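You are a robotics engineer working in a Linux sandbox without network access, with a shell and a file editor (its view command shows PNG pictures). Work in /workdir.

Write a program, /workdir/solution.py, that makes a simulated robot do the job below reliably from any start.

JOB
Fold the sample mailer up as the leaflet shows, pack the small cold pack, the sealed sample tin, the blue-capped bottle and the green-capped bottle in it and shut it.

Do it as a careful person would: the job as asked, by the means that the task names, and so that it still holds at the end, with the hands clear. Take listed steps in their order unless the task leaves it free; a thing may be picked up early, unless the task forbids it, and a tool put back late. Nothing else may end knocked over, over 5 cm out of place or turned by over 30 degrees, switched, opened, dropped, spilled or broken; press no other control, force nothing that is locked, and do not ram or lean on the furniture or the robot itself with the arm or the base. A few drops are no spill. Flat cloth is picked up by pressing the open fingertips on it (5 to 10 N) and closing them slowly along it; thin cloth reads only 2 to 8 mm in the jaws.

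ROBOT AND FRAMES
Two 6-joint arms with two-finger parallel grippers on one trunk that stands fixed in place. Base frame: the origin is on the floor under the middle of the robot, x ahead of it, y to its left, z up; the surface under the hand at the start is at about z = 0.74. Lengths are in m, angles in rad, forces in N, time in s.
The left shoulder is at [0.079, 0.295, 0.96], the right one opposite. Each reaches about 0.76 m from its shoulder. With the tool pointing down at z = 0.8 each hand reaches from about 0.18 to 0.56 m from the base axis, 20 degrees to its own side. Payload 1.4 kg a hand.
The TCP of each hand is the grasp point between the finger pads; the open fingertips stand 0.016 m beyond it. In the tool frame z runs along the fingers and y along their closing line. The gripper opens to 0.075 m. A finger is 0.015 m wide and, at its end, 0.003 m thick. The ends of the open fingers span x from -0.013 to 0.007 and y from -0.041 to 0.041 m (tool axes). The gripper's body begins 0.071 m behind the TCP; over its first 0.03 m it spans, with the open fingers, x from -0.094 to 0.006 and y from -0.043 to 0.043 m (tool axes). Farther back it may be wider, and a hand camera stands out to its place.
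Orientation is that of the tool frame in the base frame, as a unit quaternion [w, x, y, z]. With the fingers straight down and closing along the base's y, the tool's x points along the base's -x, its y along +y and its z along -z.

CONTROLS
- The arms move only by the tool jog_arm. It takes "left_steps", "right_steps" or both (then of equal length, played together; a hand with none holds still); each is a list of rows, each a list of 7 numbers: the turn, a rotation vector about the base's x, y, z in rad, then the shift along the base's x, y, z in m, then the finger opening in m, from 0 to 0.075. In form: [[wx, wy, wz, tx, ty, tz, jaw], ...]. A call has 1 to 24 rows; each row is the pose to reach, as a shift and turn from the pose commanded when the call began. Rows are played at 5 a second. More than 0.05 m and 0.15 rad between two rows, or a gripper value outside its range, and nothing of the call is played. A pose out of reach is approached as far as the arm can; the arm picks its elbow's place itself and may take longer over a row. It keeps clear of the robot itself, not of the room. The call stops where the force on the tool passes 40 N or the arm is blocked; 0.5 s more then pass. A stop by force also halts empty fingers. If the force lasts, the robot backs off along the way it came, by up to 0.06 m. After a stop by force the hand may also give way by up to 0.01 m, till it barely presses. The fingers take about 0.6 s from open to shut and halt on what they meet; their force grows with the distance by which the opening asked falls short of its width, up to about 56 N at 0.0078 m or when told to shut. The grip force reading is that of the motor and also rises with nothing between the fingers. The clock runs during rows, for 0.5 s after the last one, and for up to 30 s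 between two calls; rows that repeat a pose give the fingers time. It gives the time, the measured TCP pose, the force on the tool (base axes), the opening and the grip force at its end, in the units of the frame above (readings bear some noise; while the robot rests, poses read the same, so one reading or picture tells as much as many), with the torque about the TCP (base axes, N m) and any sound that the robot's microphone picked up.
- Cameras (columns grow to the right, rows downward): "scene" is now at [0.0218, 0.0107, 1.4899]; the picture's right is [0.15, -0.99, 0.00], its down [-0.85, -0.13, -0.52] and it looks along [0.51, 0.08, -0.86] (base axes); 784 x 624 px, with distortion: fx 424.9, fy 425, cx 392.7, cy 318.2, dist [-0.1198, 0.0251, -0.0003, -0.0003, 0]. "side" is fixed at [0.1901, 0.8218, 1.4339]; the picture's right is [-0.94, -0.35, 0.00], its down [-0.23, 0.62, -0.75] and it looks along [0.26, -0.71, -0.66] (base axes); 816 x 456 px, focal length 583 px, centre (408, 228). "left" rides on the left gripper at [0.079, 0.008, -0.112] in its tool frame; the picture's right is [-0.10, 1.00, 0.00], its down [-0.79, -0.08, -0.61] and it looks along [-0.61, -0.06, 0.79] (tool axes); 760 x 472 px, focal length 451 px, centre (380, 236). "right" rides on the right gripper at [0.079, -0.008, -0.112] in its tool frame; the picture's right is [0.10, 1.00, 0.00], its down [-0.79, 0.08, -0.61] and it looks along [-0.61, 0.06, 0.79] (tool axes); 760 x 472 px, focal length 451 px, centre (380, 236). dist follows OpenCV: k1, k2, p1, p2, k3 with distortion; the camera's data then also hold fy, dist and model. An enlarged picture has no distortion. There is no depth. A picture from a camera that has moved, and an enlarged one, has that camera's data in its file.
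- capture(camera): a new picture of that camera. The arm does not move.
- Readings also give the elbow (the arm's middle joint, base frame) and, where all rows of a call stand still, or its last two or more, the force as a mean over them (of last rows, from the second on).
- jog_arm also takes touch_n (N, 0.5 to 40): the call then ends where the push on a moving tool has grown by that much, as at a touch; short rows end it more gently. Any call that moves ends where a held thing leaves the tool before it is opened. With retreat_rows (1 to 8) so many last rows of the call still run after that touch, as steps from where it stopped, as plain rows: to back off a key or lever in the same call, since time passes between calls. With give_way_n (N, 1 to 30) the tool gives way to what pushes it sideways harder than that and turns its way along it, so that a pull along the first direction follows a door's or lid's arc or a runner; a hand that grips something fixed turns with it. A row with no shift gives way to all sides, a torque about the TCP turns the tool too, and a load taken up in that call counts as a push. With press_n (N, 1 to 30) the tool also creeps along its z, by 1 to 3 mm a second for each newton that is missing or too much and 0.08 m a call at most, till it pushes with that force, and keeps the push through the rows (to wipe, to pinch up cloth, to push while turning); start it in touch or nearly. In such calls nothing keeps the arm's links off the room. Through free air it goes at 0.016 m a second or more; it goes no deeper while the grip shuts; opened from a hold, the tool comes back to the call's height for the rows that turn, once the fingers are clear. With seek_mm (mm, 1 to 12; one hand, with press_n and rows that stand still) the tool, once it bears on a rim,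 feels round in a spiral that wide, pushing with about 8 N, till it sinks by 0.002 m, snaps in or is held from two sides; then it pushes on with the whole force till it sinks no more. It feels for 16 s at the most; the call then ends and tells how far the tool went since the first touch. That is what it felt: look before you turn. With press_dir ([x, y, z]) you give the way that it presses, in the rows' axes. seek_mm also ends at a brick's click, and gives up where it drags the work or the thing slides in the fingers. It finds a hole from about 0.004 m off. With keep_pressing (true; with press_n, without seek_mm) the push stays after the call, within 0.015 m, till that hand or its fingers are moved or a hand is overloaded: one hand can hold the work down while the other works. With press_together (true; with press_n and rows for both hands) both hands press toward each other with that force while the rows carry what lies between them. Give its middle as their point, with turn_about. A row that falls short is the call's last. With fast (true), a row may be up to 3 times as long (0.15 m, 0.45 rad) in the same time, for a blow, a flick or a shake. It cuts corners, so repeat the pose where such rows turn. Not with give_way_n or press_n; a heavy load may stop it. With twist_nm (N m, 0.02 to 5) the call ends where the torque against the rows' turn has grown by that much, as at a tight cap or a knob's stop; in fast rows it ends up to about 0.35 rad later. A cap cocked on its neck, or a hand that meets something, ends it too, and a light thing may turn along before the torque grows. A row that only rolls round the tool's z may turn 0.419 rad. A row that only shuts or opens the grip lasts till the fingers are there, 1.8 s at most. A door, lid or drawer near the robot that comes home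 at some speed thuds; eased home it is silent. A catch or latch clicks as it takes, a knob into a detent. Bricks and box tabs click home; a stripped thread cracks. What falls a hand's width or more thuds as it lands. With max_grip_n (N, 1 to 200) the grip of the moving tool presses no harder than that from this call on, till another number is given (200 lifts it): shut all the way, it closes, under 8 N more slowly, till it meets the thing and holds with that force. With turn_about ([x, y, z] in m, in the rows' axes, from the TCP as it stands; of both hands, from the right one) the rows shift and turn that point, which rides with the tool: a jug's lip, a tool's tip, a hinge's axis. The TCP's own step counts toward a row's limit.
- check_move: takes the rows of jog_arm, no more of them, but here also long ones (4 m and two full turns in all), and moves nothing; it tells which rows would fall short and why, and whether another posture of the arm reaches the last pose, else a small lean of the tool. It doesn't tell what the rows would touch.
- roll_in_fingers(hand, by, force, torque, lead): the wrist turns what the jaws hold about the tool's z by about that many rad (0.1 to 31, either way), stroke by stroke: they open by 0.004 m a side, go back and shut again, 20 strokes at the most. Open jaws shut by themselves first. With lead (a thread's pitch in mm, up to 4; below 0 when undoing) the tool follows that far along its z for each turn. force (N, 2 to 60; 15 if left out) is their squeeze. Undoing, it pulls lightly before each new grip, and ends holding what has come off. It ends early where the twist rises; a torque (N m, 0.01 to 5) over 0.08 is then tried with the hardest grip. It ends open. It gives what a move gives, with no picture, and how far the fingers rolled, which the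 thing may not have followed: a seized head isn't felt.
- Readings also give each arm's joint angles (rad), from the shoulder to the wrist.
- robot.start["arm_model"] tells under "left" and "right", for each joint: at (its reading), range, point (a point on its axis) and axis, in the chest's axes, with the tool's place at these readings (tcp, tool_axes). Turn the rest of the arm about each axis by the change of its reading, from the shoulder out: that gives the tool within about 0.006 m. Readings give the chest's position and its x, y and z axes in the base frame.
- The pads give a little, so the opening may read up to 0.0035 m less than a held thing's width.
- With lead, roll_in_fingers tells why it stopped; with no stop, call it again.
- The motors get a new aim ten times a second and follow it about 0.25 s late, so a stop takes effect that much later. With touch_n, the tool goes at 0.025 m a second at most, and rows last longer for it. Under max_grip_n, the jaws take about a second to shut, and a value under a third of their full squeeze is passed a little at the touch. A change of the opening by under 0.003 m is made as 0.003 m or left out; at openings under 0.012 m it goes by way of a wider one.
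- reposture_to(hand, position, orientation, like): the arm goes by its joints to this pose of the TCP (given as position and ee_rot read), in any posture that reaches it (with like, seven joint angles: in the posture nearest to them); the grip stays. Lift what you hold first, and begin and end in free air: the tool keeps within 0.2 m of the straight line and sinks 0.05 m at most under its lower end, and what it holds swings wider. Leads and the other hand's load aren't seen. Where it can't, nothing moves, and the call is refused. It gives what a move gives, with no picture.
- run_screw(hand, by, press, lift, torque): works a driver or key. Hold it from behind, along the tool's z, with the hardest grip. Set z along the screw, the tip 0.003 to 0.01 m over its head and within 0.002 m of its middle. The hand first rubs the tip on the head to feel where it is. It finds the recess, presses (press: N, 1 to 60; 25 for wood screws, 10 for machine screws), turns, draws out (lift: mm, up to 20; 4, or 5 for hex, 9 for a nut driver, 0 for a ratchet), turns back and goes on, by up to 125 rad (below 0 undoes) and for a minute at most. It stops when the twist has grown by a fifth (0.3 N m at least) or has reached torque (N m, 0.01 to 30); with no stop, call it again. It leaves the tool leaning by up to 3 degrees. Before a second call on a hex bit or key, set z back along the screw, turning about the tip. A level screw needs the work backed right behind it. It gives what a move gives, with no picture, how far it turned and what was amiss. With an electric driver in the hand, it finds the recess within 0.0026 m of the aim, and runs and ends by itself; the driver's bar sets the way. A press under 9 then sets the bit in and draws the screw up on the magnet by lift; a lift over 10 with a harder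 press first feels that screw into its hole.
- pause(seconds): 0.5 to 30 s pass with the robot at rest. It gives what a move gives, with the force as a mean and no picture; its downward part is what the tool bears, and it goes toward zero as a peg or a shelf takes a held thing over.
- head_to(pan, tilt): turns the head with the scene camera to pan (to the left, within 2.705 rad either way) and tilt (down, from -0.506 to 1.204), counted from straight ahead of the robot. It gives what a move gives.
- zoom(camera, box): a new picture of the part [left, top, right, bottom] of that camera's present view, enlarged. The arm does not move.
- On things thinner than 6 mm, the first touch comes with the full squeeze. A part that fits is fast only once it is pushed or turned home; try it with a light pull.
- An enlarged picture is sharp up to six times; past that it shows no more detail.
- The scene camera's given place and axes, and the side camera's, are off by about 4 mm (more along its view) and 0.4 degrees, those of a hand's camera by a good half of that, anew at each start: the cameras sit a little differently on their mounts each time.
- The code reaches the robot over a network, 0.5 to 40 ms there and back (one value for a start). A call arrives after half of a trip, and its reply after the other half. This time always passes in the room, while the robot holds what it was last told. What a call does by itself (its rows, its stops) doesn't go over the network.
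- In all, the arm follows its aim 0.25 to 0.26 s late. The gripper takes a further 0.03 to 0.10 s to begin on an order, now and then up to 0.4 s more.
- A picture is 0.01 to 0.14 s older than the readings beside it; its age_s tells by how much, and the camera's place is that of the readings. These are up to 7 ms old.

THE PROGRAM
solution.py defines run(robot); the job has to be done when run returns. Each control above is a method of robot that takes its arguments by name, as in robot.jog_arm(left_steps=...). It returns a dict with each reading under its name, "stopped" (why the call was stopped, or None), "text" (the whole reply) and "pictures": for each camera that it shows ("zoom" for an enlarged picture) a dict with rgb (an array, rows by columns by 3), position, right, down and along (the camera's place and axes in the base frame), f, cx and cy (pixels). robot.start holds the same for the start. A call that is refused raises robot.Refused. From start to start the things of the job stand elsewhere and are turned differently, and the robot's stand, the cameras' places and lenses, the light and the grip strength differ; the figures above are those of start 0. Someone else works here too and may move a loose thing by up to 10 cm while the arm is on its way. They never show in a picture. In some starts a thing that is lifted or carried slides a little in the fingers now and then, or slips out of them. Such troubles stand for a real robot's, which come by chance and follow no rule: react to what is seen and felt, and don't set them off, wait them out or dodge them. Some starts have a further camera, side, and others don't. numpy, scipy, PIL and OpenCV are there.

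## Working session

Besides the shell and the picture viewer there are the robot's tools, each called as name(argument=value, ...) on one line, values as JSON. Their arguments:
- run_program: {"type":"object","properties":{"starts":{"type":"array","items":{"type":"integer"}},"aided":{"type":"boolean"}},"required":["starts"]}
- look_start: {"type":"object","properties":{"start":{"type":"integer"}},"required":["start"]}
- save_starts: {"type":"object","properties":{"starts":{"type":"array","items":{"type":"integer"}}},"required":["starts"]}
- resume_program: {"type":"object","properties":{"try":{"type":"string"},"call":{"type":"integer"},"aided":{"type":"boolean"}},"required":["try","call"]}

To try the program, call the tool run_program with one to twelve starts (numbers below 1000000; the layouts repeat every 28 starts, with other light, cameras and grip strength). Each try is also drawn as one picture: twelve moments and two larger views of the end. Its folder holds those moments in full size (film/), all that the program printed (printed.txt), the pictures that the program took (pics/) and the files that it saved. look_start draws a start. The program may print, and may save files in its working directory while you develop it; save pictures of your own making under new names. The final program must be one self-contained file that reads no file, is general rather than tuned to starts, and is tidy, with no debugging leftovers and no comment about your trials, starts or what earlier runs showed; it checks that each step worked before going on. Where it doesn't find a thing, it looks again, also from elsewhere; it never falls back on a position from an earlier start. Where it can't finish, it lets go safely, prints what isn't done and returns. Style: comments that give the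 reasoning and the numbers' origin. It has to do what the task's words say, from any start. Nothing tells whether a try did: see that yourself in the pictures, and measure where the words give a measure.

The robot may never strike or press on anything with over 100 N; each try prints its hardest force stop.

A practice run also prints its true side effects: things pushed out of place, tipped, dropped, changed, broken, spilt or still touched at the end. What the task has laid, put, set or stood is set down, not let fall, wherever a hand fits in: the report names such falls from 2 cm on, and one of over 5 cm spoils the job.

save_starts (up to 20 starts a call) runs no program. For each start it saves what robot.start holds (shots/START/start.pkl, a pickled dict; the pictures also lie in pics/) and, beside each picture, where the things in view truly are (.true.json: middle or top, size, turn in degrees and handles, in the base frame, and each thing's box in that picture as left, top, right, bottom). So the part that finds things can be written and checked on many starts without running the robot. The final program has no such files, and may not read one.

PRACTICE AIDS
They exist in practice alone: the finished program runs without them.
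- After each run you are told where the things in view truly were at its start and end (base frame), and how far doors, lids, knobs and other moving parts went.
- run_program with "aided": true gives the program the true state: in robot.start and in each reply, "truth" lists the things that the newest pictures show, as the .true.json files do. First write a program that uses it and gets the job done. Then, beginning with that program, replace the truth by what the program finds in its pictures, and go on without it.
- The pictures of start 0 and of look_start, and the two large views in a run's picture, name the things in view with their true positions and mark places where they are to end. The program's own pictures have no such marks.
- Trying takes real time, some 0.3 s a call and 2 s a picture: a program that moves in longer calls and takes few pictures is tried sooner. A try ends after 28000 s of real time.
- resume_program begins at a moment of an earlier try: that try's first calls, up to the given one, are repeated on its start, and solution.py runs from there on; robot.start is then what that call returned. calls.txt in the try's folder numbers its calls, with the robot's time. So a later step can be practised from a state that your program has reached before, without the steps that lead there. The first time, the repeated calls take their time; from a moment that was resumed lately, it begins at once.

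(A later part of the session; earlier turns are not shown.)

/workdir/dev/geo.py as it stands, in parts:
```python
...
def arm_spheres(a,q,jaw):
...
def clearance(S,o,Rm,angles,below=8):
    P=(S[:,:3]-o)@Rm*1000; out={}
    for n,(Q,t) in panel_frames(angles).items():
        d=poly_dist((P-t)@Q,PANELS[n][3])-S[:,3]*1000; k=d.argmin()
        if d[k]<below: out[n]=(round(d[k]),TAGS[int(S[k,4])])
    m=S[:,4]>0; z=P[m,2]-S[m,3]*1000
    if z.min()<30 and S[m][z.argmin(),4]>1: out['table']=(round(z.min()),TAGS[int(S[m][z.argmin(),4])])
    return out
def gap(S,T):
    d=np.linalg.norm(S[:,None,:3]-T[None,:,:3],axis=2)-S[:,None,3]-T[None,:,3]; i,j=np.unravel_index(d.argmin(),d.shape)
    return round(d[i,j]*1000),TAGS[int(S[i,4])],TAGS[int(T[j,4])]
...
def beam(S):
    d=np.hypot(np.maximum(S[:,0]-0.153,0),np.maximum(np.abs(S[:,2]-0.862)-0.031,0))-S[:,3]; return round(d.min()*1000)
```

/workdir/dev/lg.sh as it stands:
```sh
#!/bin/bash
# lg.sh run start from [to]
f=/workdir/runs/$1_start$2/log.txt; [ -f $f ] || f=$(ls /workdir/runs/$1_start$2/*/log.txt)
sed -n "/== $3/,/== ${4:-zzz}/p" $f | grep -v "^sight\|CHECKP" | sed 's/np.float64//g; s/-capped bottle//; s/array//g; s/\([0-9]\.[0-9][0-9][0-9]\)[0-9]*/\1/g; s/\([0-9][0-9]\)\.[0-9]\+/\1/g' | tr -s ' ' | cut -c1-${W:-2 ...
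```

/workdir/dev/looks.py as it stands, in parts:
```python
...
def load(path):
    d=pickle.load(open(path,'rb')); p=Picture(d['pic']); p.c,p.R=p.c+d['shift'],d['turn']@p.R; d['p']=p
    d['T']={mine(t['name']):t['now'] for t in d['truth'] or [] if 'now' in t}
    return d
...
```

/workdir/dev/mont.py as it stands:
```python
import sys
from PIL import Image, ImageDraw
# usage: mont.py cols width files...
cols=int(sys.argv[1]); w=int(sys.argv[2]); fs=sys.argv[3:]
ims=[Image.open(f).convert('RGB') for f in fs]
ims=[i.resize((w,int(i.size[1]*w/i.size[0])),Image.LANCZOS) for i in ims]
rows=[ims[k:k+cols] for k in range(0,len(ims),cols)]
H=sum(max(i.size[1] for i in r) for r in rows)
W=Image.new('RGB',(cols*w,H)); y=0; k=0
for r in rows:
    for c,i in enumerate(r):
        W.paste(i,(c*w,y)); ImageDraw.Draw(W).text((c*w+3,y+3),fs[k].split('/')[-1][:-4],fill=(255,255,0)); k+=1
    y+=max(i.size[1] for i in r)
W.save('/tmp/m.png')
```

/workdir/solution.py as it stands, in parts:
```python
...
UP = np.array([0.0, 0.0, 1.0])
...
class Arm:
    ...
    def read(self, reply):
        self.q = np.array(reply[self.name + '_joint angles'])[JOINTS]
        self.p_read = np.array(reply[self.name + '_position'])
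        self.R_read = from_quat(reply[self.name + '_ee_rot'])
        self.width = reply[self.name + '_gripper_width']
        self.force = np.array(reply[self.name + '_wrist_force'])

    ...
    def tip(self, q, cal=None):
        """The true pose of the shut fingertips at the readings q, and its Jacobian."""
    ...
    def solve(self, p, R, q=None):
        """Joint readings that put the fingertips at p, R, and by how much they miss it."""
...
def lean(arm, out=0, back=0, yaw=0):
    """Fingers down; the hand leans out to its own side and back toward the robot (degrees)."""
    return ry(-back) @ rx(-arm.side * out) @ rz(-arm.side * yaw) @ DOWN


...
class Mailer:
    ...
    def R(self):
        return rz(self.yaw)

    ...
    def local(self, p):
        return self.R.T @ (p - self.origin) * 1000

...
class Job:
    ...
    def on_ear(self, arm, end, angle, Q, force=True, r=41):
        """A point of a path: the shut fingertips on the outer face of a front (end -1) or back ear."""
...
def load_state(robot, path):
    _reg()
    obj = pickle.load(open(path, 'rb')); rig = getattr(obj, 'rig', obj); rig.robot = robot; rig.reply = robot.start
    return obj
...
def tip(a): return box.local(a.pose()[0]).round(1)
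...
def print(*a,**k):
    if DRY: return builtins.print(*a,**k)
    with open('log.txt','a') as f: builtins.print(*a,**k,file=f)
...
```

```bash
cd /workdir; W=170 dev/lg.sh 074 28 shut; ls runs/074_start28/pics | tr '\n' ' '; grep -n "1203\|1202" runs/073_start28/calls.txt; grep -n "^6[789]. " runs/073_start28/calls.txt | tr '\n' ';'
```

```text
== shut
 frame 93 0.02 -0.0
LOOK t1131 [ 0.426 -0.004] 2.3 q0.96 err [-1 11] 0.3 F=41/nan lid=-3/nan | RIW=89 RWT=90
 tuck [-11 0.967 135] [-12 -0. 135] 0.043
 truth [0.427, -0.015, 0.741] y2.0 t0 BW=91 FW=89 LLW=93 LWT=90 lid=30 RFE=90 RIW=89 RLW=86 RWT=90 TF=107
 truth [0.426, -0.014, 0.741] y3.0 t0 BW=91 FW=89 LBE=90 LLW=93 lid=38 RBE=90 RIW=89 RLW=88 RWT=90 TF=115
 truth [0.426, -0.014, 0.741] y3.0 t0 BW=91 FW=89 LBE=90 LLW=93 lid=42 RBE=90 RIW=89 RLW=88 RWT=90 TF=119
 truth [0.426, -0.014, 0.741] y3.0 t0 BW=91 FW=89 LBE=90 LLW=93 lid=47 RBE=90 RIW=89 RLW=88 RWT=90 TF=120
 truth [0.426, -0.014, 0.741] y3.0 t0 BW=91 FW=89 LBE=90 LLW=93 lid=55 RBE=90 RIW=89 RLW=88 RWT=90 TF=121
 truth [0.426, -0.014, 0.741] y3.0 t0 BW=91 FW=89 LBE=90 LLW=93 lid=62 RBE=90 RFE=90 RLW=88 RWT=90 TF=120
 reply: stopped in row 2 (right hand): the held thing left the tool; the commanded pose is now the measured one
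 stopped: [(([ 0.78, 0.33, 2.28, -0.19, 1.49, -0.94]), ([-1.8, -1.1, 2.3]))]
 truth [0.425, -0.015, 0.741] y2.0 t0 BW=91 FW=89 LBE=90 lid=82 RBE=90 RFE=90 RIW=89 RLW=89 RWT=90 TF=97
 truth [0.423, -0.016, 0.741] y2.0 t0 BW=91 FW=89 LBE=90 lid=84 RBE=90 RFE=90 RIW=89 RLW=89 RWT=90 TF=95
 truth [0.423, -0.016, 0.741] y2.0 t0 BW=91 FW=89 LBE=90 lid=84 RBE=90 RFE=90 RIW=89 RLW=89 RWT=90 TF=95
 lid [-51 -4.409 60] [-0.3 -0.6 13. ]
 truth [0.423, -0.016, 0.741] y2.0 t0 BW=91 FW=89 LLW=93 lid=92 RFE=90 RIW=89 RLW=89 ROW=90 RWT=90 TF=88
 truth [0.423, -0.016, 0.741] y2.0 t0 BW=91 FW=89 LBE=90 LWT=90 lid=92 RFE=90 RIW=89 RLW=89 RWT=90 TF=88
LOOK t1203 [ 0.422 -0.005] 2.4 q0.89 err [-1 11] 0.4 F=89/nan lid=90/nan | RIW=89 RWT=90 RW=89
 frame 91 0.79 0.79
DONE
701_zoom.json 701_zoom.png 702_zoom.json 702_zoom.png 705_zoom.json 705_zoom.png 713_zoom.json 713_zoom.png 719_zoom.json 719_zoom.png 721_zoom.json 721_zoom.png 723_zoom.json 723_zoom.png 725_zoom.json 725_zoom.png 727_zoom.json 727_zoom.png 731_zoom.json 731_zoom.png 733_zoom.json 733_zoom.png 735_zoom.json 735_zoom.png 738_zoom.json 738_zoom.png 742_zoom.json 742_zoom.png 746_zoom.json 746_zoom.png 747_zoom.json 747_zoom.png 687:687 1202.1 s zoom
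688:688 1202.4 s zoom
689:689 1202.5 s zoom
670:670 1159.8 s zoom;671:671 1160.5 s jog_arm;672:672 1160.5 s zoom;673:673 1161.3 s jog_arm;674:674 1161.3 s zoom;675:675 1162.4 s jog_arm;676:676 1162.5 s zoom;677:677 1167.2 s jog_arm;678:678 1169.2 s jog_arm;679:679 1169.2 s zoom;680:680 1194.7 s pause;681:681 1196.5 s jog_arm;682:682 1196.5 s zoom;683:683 1200.2 s jog_arm;684:684 1201.0 s reposture_to;685:685 1201.7 s reposture_to;686:686 1201.7 s zoom;687:687 1202.1 s zoom;688:688 1202.4 s zoom;689:689 1202.5 s zoom;690:690 1205.6 s jog_arm;691:691 1211.0 s jog_arm;692:692 1211.7 s jog_arm;693:693 1213.2 s jog_arm;694:694 1213.2 s zoom;695:695 1218.6 s jog_arm;696:696 1219.3 s jog_arm;697:697 1220.2 s jog_arm;698:698 1221.2 s jog_arm;699:699 1222.1 s jog_arm;
```

```bash
cd /workdir && cat dev/geo.py | head -80; awk '$2>603 && $2<634' runs/073_start33/calls.txt | tr '\n' ';'; ls runs/073_start33/film; cd runs/074_start28/pics; python3 ../../../dev/mont.py 3 520 727_zoom.png 731_zoom.png 733_zoom.png 735_zoom.png 738_zoom.png 742_zoom.png
```

```text
# offline clearance model and drawing (dev only)
import pickle
def _line(a,b,n): return [np.array(a,float)+(np.array(b,float)-a)*t for t in np.linspace(0,1,n)]
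def hand_spheres(jaw):
    """tool frame about the shut tips, mm: x,y,z,r,tag (0 tip, 1 finger, 2 body, 3 camera)"""
    S=[]
    for s in (1,-1):
        for h in (1.5,6,12,18,25,32,40,48,56,63,70,77):
            t=3+0.12*h if h<25 else min(24,6+0.4*(h-25)); w=6+h if h<=56 else min(97,62+(h-56)*2.5)
            r=min(t/2,4)
            for x in np.linspace(6-r,-w+r,int((w+6)/9)+2):
                for y in {r,t-r}: S.append([x,s*(jaw*500+y),-h,r,0 if h<20 else 1])
    for x in np.linspace(-87,-4,7):
        for y in np.linspace(-31,31,5): S.append([x,y,-91,12,2])
    for h in range(110,200,15): S.append([-44,0,-h,29,2])
    S.append([-82,0,-115,15,2])
    for x in range(-10,70,10): S.append([x,0,-138,6,3])
    S.append([85,0,-138,20,3])
    return np.array(S)
def arm_spheres(a,q,jaw):
    p,R,axes,pts=a.chain(q); tip=p+R@TIP
    S=hand_spheres(jaw); out=np.c_[tip+S[:,:3]@R.T/1000,S[:,3]/1000,S[:,4]]
    ex=[]
    for d in (0.0,0.015,0.028): ex.append([*(pts[4]+d*axes[4]),0.034,4])
    for P in _line(pts[3],pts[4]+0.0*axes[4],5): ex.append([*P,0.034,4])
    for d in (-0.015,0.015): ex.append([*(pts[3]+d*axes[3]),0.036,4])
    for P in _line(pts[3],pts[2],9)[1:]: ex.append([*P,0.04,5])
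    out=np.r_[out,ex]
    # carry over to the calibrated pose
    pt,Rt,_=a.tip(q); out[:,:3]=(out[:,:3]-tip)@(Rt@R.T).T+pt
    return out
def poly_dist(P,poly):
    """P in the flat blank's frame (mm) to the panel's mid-plane polygon"""
    A=np.array(poly,float); B=np.roll(A,-1,0); d=B-A
    t=np.clip(((P[:,None,:2]-A)*d).sum(2)/(d*d).sum(1),0,1)
    e=np.linalg.norm(P[:,None,:2]-A-t[...,None]*d,axis=2).min(1)
    c=((A[:,1]>P[:,1:2])!=(B[:,1]>P[:,1:2]))&(P[:,0:1]<A[:,0]+d[:,0]*(P[:,1:2]-A[:,1])/np.where(d[:,1]==0,1e-9,d[:,1]))
    e[c.sum(1)%2==1]=0
    return np.hypot(e,P[:,2]-1.5)-1.5
TAGS=['tip','finger','body','cam','wrist','forearm']
def clearance(S,o,Rm,angles,below=8):
    P=(S[:,:3]-o)@Rm*1000; out={}
    for n,(Q,t) in panel_frames(angles).items():
        d=poly_dist((P-t)@Q,PANELS[n][3])-S[:,3]*1000; k=d.argmin()
        if d[k]<below: out[n]=(round(d[k]),TAGS[int(S[k,4])])
    m=S[:,4]>0; z=P[m,2]-S[m,3]*1000
    if z.min()<30 and S[m][z.argmin(),4]>1: out['table']=(round(z.min()),TAGS[int(S[m][z.argmin(),4])])
    return out
def gap(S,T):
    d=np.linalg.norm(S[:,None,:3]-T[None,:,:3],axis=2)-S[:,None,3]-T[None,:,3]; i,j=np.unravel_index(d.argmin(),d.shape)
    return round(d[i,j]*1000),TAGS[int(S[i,4])],TAGS[int(T[j,4])]
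def draw(Ss,o,Rm,angles,size=380,scale=0.75,title=''):
    ims=[]
    for V in (np.array([[0,-1,0],[-1,0,0],[0,0,-1.]]),np.array([[0,-1,0],[0,0,-1],[1,0,0.]]),np.array([[-1,0,0],[0,0,-1],[0,-1,0.]])):
        im=np.full((size,size,3),255,np.uint8); items=[]; c=np.array([20,0,110])
        uv=lambda P: ((P-c)@V[:2].T*scale+size/2).astype(np.int32)
        for n,(Q,t) in panel_frames(angles).items():
            P=np.array([[*p,1.5] for p in PANELS[n][3]])@Q.T+t; items.append((P.mean(0)@V[2],'p',uv(P)))
        for k,S in enumerate(Ss):
            P=(S[:,:3]-o)@Rm*1000
            for p,r,g in zip(P,S[:,3],S[:,4]): items.append((p@V[2],'s',(uv(p),max(1,int(r*1000*scale)),(200-25*int(g),120,60) if k==0 else (60,120,200-25*int(g)))))
        for _,kind,d in sorted(items,key=lambda x:-x[0]):
            if kind=='p': cv2.fillPoly(im,[d],(140,190,225))
            else: cv2.circle(im,tuple(map(int,d[0])),d[1],d[2],-1)
        for _,kind,d in items:
            if kind=='p': cv2.polylines(im,[d],True,(0,0,0),1)
        ims.append(im)
    im=np.hstack(ims); cv2.putText(im,title,(4,14),0,0.45,(0,0,200)); return im
def offline(start=0):
    s=pickle.load(open(f'/workdir/shots/{start}/start.pkl','rb')); return [Arm(n,s) for n in SIDE]
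def beam(S):
    d=np.hypot(np.maximum(S[:,0]-0.153,0),np.maximum(np.abs(S[:,2]-0.862)-0.031,0))-S[:,3]; return round(d.min()*1000)
307 603.6 s jog_arm;308 603.6 s zoom;309 604.1 s zoom;310 607.2 s jog_arm;311 610.5 s jog_arm;312 611.8 s jog_arm;313 617.1 s jog_arm;314 618.8 s jog_arm;315 620.5 s jog_arm;316 621.3 s reposture_to;317 622.6 s jog_arm;318 628.0 s jog_arm;319 630.7 s jog_arm;320 632.4 s jog_arm;321 633.1 s reposture_to;322 633.1 s zoom;00_0s.png
01_34s.png
02_74s.png
03_117s.png
04_174s.png
05_245s.png
06_353s.png
07_528s.png
08_750s.png
09_888s.png
10_1041s.png
11_1206s.png
```

View /tmp/m.png

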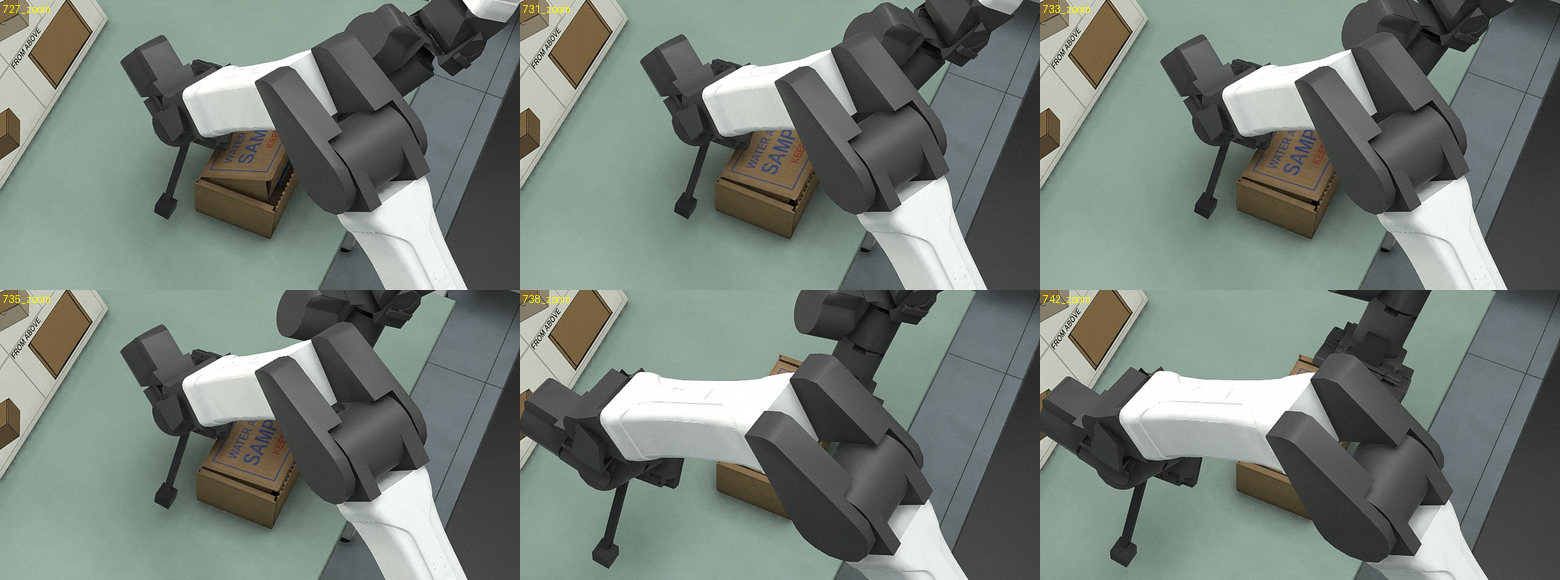

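```bash
cd /workdir && cat > /tmp/t.py <<'E'
exec(open('/workdir/solution.py').read().split('PEEK=True')[0]); exec(open('/workdir/dev/geo.py').read())
class RB: start=None
job=load_state(RB,'/workdir/runs/073_start33/state_lb_ear.pkl'); L,R=job.rig.arms; box=job.box
print(L.limits.T, L.q, R.q)
for first in (-70,-60):
  for h in (1,0.4,0):
    turn = lambda a: lean(L, 42, np.interp(a, [40, 140], [20, -8]), np.interp(a, [90, 160], [90, 60]))
    p,Q=job.on_ear(L,-1,first,turn(first))[:2]
    p=p+box.R@[0,0.05*h,0]+(0.04*UP if h==1 else 0)
    q,m=L.solve(p,Q,np.array([0.3,0.22,2.5,-0.37,0.92,-1.11])); S=arm_spheres(L,q,0)
    print(first,h,box.local(p).round(),q.round(2),round(m,4),'beam',beam(S),'gap',gap(S,arm_spheres(R,R.q,0)),clearance(S,box.origin,box.R,{**box.angles,'left front ear':-43},15))
S=arm_spheres(L,np.array([0.3,0.22,2.7,-0.37,0.92,-1.11]),0); print(box.local(L.tip(np.array([0.3,0.22,2.7,-0.37,0.92,-1.11]))[0]),beam(S),gap(S,arm_spheres(R,R.q,0)))
E
python3 /tmp/t.py
```

```text
[[-2.5831 -1.5359  0.0349 -1.5359  0.0349 -2.0595]
 [ 3.0194  2.0595  3.0543  1.5359  3.1067  2.0595]] [-0.593  0.248  1.576  1.285  1.518 -0.476] [ 0.56   0.59   1.845  0.515  1.218 -0.998]
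-70 1 [-93. 158.  62.] [ 0.22  0.06  2.68 -0.18  0.89 -1.18] 0.0 beam 101 gap (134, 'finger', 'finger') {}
-70 0.4 [-93. 128.  22.] [ 0.35  0.3   2.7  -0.51  0.96 -1.05] 0.0 beam 76 gap (101, 'finger', 'finger') {'left front ear': (3, 'tip')}
-70 0 [-93. 108.  22.] [ 0.43  0.32  2.68 -0.55  1.   -0.98] 0.0 beam 74 gap (82, 'finger', 'finger') {'left front ear': (6, 'finger')}
-60 1 [-91. 164.  62.] [ 0.19  0.07  2.67 -0.15  0.87 -1.22] 0.0 beam 103 gap (140, 'finger', 'finger') {}
-60 0.4 [-91. 134.  22.] [ 0.32  0.3   2.7  -0.49  0.94 -1.08] 0.0 beam 78 gap (107, 'finger', 'finger') {'left front ear': (0, 'tip')}
-60 0 [-91. 114.  22.] [ 0.4   0.32  2.68 -0.53  0.98 -1.01] 0.0 beam 76 gap (88, 'finger', 'finger') {'left front ear': (5, 'finger')}
[-99.8585 139.7723  31.4682] 88 (113, 'finger', 'finger')
```

```bash
cd /workdir && python3 - <<'E'
import json,glob
f=glob.glob('shots/0/pics/*scene.true.json')[0]
d=json.load(open(f))
d=d if isinstance(d,list) else d.get('things',d)
for t in d:
    if 'inside' in t['name'] or t['name'] in('sample mailer','sealed sample tin','small cold pack'): print(t)
print([t['name'] for t in d])
E
```

```text
{'name': 'sample mailer', 'centre': [0.434, 0.024, 0.741], 'size': [0.206, 0.108, 0.003], 'yaw': -102.0, 'tilt': 0, 'foot_top_z': [0.74, 0.743], 'box': [360, 297, 474, 376]}
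{'name': 'small cold pack', 'centre': [0.553, -0.292, 0.749], 'size': [0.085, 0.05, 0.018], 'yaw': -42.0, 'tilt': 0, 'foot_top_z': [0.74, 0.758], 'box': [553, 286, 594, 324]}
{'name': 'sample mailer inside', 'top': [0.438, 0.023, 0.743], 'size': [0.162, 0.081], 'yaw': -102.0}
{'name': 'sealed sample tin', 'centre': [0.346, -0.294, 0.751], 'size': [0.05, 0.05, 0.022], 'yaw': 144.0, 'tilt': 0, 'foot_top_z': [0.74, 0.762], 'box': [565, 381, 596, 410]}
['sample mailer', 'small cold pack', 'sample mailer inside', 'sealed sample tin', 'blue-capped bottle', 'green-capped bottle', 'sample mailer right front ear', 'sample mailer left front ear', 'sample mailer right outer wall', 'sample mailer right wall top', 'sample mailer right inner wall', 'sample mailer front wall', 'sample mailer left wall top', 'sample mailer left outer wall', 'sample mailer left inner wall', 'sample mailer right back ear']
```

View /workdir/runs/074_start28/film.png

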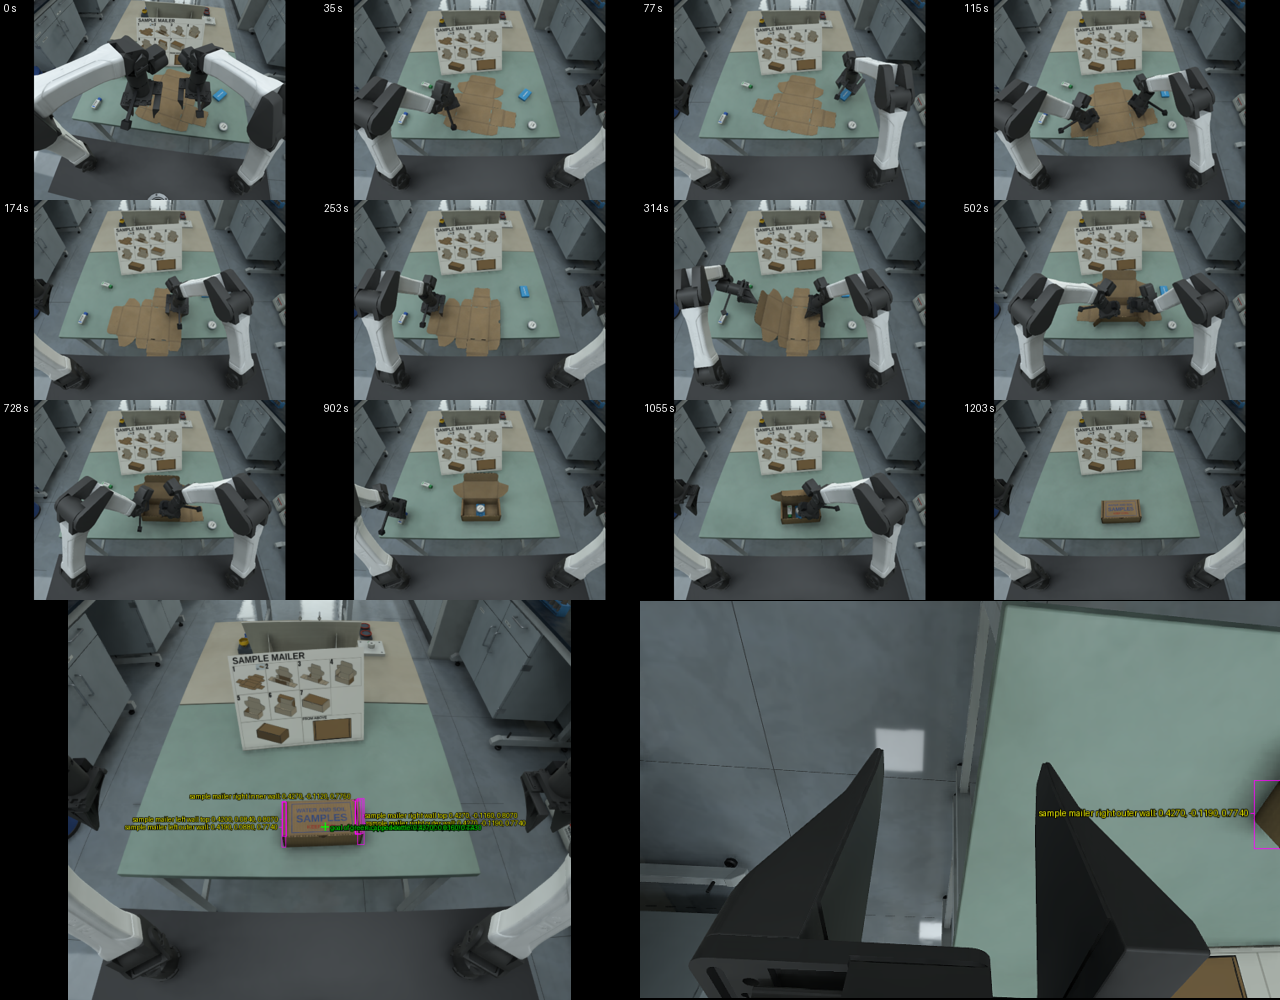

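```bash
cd /workdir && sed -n '/def place(/,/def bend_flap/p' dev/job_070.py; grep -n "Item('" runs/070_start1/solution.py; for s in 1 2 3 4 5 7 8; do echo "# $s"; grep -h "placed\|lowered" runs/070_start$s/log.txt | cut -c1-130; python3 - <<E
import pickle,glob,numpy as np
for f in sorted(glob.glob('runs/070_start$s/look_*.pkl'))[::-1]:
    T={t['name']:t for t in pickle.load(open(f,'rb'))['truth']}
    if all(n in T for n in ('sample mailer','small cold pack','sealed sample tin','blue-capped bottle','green-capped bottle')):
        m=T['sample mailer']; a=np.radians(m['yaw']+90); R=np.array([[np.cos(a),np.sin(a)],[-np.sin(a),np.cos(a)]])
        print([(n[:5],(R@(np.array(T[n]['centre'][:2])-m['centre'][:2])*1000).round().tolist(),(T[n]['yaw']-m['yaw'])%180-90) for n in ('blue-capped bottle','small cold pack','sealed sample tin','green-capped bottle')]); break
E
done
```

```text
    def place(self, arm, item, pitch):
        rig, box = self.rig, self.box
        y, z, tilt = item.y, 1000 * (item.grip_z + BOARD), item.tilt
        Q = box.R @ rx(tilt) @ ry(-pitch) @ DOWN
        rig.move({arm: [(box.at(-10, 240 * arm.side, 55), box.R @ ry(-pitch) @ DOWN), (box.at(-10, 190 * arm.side, 112),), (box.at(0, y - 0.6 * tilt, 110), Q), (box.at(0, y - 0.6 * tilt, 85),)]})
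        rig.settle(arm)
        rig.go(arm, box.at(2, y + item.slide, z + 20), speed=0.06)
        print('  lowered', box.local(arm.pose()[0]), box.local(arm.aim[0]), arm.width, arm.force)
        if (arm.pose()[0] - arm.aim[0])[2] > 0.01:
            raise Stopped(f'the {item.name} is caught on something')
        rig.go(arm, box.at(2, y + item.slide, z + 6), speed=0.03)
        rig.go(arm, box.at(9, y, z + 5), speed=0.03)
        rig.settle(arm)
        rig.go(arm, box.at(9, y, z + 1), speed=0.015, hold=1)
        print('  placed', box.local(arm.pose()[0]), arm.width, arm.force)
        rig.laden = False
        rig.go(arm, jaw=item.width + 0.005, hold=3)
        rig.go(arm, box.at(0, y - 1.2 * tilt, 100), speed=0.08)
        rig.go(arm, box.at(-20, 200 * arm.side, 130))
        item.centre = box.at(9, y, 0)

    def bend_flap(self, arm):
655:    return [Item('cold pack', (85, 50, 18), [('cyan', rectangle(-42, 42, 24.5), (1, 17))], -25),
656:            Item('tin', (50, 50, 22), [('white', circle(24), (22,))], 28, 0, 6),
657:            Item('blue-capped bottle', (74, 26, 26), bottle('blue'), -71, -15, -3),
658:            Item('green-capped bottle', (74, 26, 26), bottle('green'), 72, 15, 3)]
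# 1
  lowered [  0.9288 -27.6419  28.8813] [  2.  -25.   30.2] 0.0497 [-0.6  0.5  0.2]
  placed [ 11.3062 -22.9275  13.2542] 0.0497 [-0.1 -0.8  0.5]
  lowered [-1.3118 33.7547 28.6966] [ 2.  34.  31.8] 0.0487 [-0.7  0.1  0.5]
  placed [ 9.2114 28.4721 12.748 ] 0.0487 [-0.7  0.2  1.1]
  lowered [  0.4346 -76.6388  31.6883] [  2. -74.  32.] 0.0257 [-2.2  3.7  1.8]
  placed [ 11.2013 -73.007   16.9238] 0.0257 [-1.4  0.3  2.1]
  lowered [ 1.6559 74.1079 31.0312] [ 2. 75. 32.] 0.0257 [-0.3 -0.6  0.8]
  placed [10.232  72.0789 17.0633] 0.0257 [-3.1  2.3  2. ]
[('blue-', [1.0, -66.0], 0.0), ('small', [8.0, -26.0], -1.0), ('seale', [12.0, 24.0], 75.0), ('green', [8.0, 74.0], 1.0)]
# 2
  lowered [  2.8392 -24.333   31.8969] [  2.  -25.   30.2] 0.0496 [ 1.  -1.1 -0.7]
  placed [  7.9415 -27.2091  12.6577] 0.0496 [-1.4 -0.4  2. ]
  lowered [ 1.9507 33.3433 30.9267] [ 2.  34.  31.8] 0.0486 [ 0.7 -1.   1. ]
  placed [10.97   27.5666 16.1192] 0.0486 [-1.1 -0.8  0.2]
  lowered [  2.1984 -72.449   30.0424] [  2. -74.  32.] 0.0257 [-0.8  1.   0.2]
  placed [ 10.0391 -72.5452  16.7827] 0.0255 [-1.5 -1.5  1.8]
  lowered [ 1.8218 75.3449 31.543 ] [ 2. 75. 32.] 0.0257 [-1.1 -0.6  1.1]
  placed [10.3394 70.9149 16.9836] 0.0257 [-0.1  0.6  2.3]
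[('blue-', [3.0, -68.0], -1.0), ('small', [7.0, -26.0], -3.0), ('seale', [14.0, 25.0], 4.0), ('green', [3.0, 72.0], -2.0)]
# 3
  lowered [  0.7352 -25.9372  29.5437] [  2.  -25.   30.2] 0.0499 [0.4 0.4 0.7]
  placed [ 11.1979 -24.8956  13.2679] 0.0499 [-0.6  0.9  0.2]
  lowered [ 0.5704 32.275  32.0061] [ 2.  34.  31.8] 0.0488 [-1.8 -2.4  1. ]
  placed [ 8.1162 28.2982 13.9832] 0.0488 [-0.9  0.4  1.4]
  lowered [  3.4191 -73.3835  34.4306] [  2. -74.  32.] 0.0255 [-1.6  1.3  0.8]
  placed [ 11.0555 -75.6118  18.8854] 0.0255 [-1.1 -2.1  3.1]
  lowered [-5.7619 79.4983 19.9713] [ 2. 75. 32.] 0.0255 [ 0.8 -2.7  9.1]
  placed [ 9.6128 74.4917 17.0268] 0.0255 [-3.6  1.8 14.4]
[('blue-', [5.0, -67.0], -1.0), ('small', [9.0, -29.0], -2.0), ('seale', [9.0, 21.0], 65.0), ('green', [-7.0, 74.0], -1.0)]
# 4
  lowered [  1.4688 -24.2898  29.5901] [  2.  -25.   30.2] 0.0495 [ 0.4  0.1 -0.5]
  placed [ 11.001  -24.0486  14.0248] 0.0495 [0.  0.  0.8]
  lowered [ 1.0775 31.6312 31.3014] [ 2.  34.  31.8] 0.0488 [3.5 2.  0. ]
  placed [ 8.8403 27.0659 14.2052] 0.0488 [ 3.1  2.2 -0.8]
  lowered [ -0.3441 -72.3645  30.9944] [  2. -74.  32.] 0.0257 [-2.3  3.   0.4]
  placed [ 10.7004 -79.1271  25.5231] 0.0257 [-3.1  0.4 12.4]
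  lowered [ 0.2434 76.2268 31.0154] [ 2. 75. 32.] 0.0257 [-1.   2.   1.8]
  placed [ 8.5902 71.5791 17.1707] 0.0257 [-3.9  3.7  3.6]
[('blue-', [8.0, -76.0], -3.0), ('small', [4.0, -25.0], -3.0), ('seale', [10.0, 25.0], -35.0), ('green', [5.0, 73.0], 1.0)]
# 5
  lowered [  0.5234 -24.4805  31.1823] [  2.  -25.   30.2] 0.0498 [ 0.9 -0.6  1.6]
  placed [ 10.7485 -23.3934  12.6003] 0.0498 [-0.9  0.4  0.8]
  lowered [ 2.5573 31.6347 32.2967] [ 2.  34.  31.8] 0.0488 [2.2 0.  0. ]
  placed [ 9.9473 28.8124 13.7882] 0.0488 [-1.9 -0.4  1.2]
  lowered [ -2.5059 -69.8766  28.0796] [  2. -74.  32.] 0.0256 [-1.8  3.1  1.8]
  placed [ 11.0705 -73.6198  17.689 ] 0.0256 [-1.9 -2.   3.6]
  lowered [ 2.5145 73.6042 32.1362] [ 2. 75. 32.] 0.0256 [ 1.1 -1.7  0.3]
  placed [ 8.3445 73.2954 15.6121] 0.0254 [0.3 0.1 3.3]
[('blue-', [2.0, -65.0], 0.0), ('small', [7.0, -25.0], -5.0), ('seale', [10.0, 26.0], 22.0), ('green', [6.0, 73.0], 1.0)]
# 7
  lowered [  2.7759 -24.1422  29.9603] [  2.  -25.   30.2] 0.0496 [ 0.4 -0.5  0.6]
  placed [  8.2778 -25.1344  11.2255] 0.0496 [-0.1  1.1  0.1]
  lowered [ 2.0932 35.2988 32.3531] [ 2.  34.  31.8] 0.0487 [-1.1 -0.1 -0.1]
  placed [ 9.2331 29.5632 13.0931] 0.0487 [-1.2 -1.7  1.3]
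  lowered [ -2.136  -71.0791  29.9711] [  2. -74.  32.] 0.0257 [-1.3  1.7  0.3]
  placed [ 11.3386 -72.4015  17.6799] 0.0254 [-2.3  1.   2.3]
  lowered [ 3.8177 75.9631 30.4688] [ 2. 75. 32.] 0.0257 [ 1.1 -0.7  0.8]
  placed [ 8.9133 70.8915 15.7094] 0.0257 [-0.7 -0.2  3.2]
[('blue-', [-0.0, -68.0], -1.0), ('small', [8.0, -25.0], -2.0), ('seale', [14.0, 25.0], 36.0), ('green', [10.0, 72.0], 0.0)]
# 8
  lowered [  2.0117 -27.7291  29.3766] [  2.  -25.   30.2] 0.0495 [-0.3  0.7  0.7]
  placed [  8.6983 -23.4197  14.4584] 0.0495 [-0.7 -0.5  3.3]
  lowered [ 2.2367 33.3712 32.575 ] [ 2.  34.  31.8] 0.0486 [1.5 2.2 0. ]
  placed [ 9.1962 30.7214 13.8714] 0.0486 [1.4 0.5 0.5]
  lowered [  1.3014 -71.0791  33.1605] [  2. -74.  32.] 0.0255 [-1.6  3.3  1. ]
  placed [  9.3742 -72.9096  16.7626] 0.0255 [-0.6  0.9  0.8]
  lowered [ 0.1832 76.8529 30.6079] [ 2. 75. 32.] 0.0255 [-2.7  1.2  0.8]
  placed [10.1721 71.6508 18.2633] 0.0255 [-1.2 -0.8  6.4]
[('blue-', [3.0, -69.0], -1.0), ('small', [4.0, -27.0], -1.0), ('seale', [11.0, 25.0], -67.0), ('green', [7.0, 70.0], 0.0)]
```

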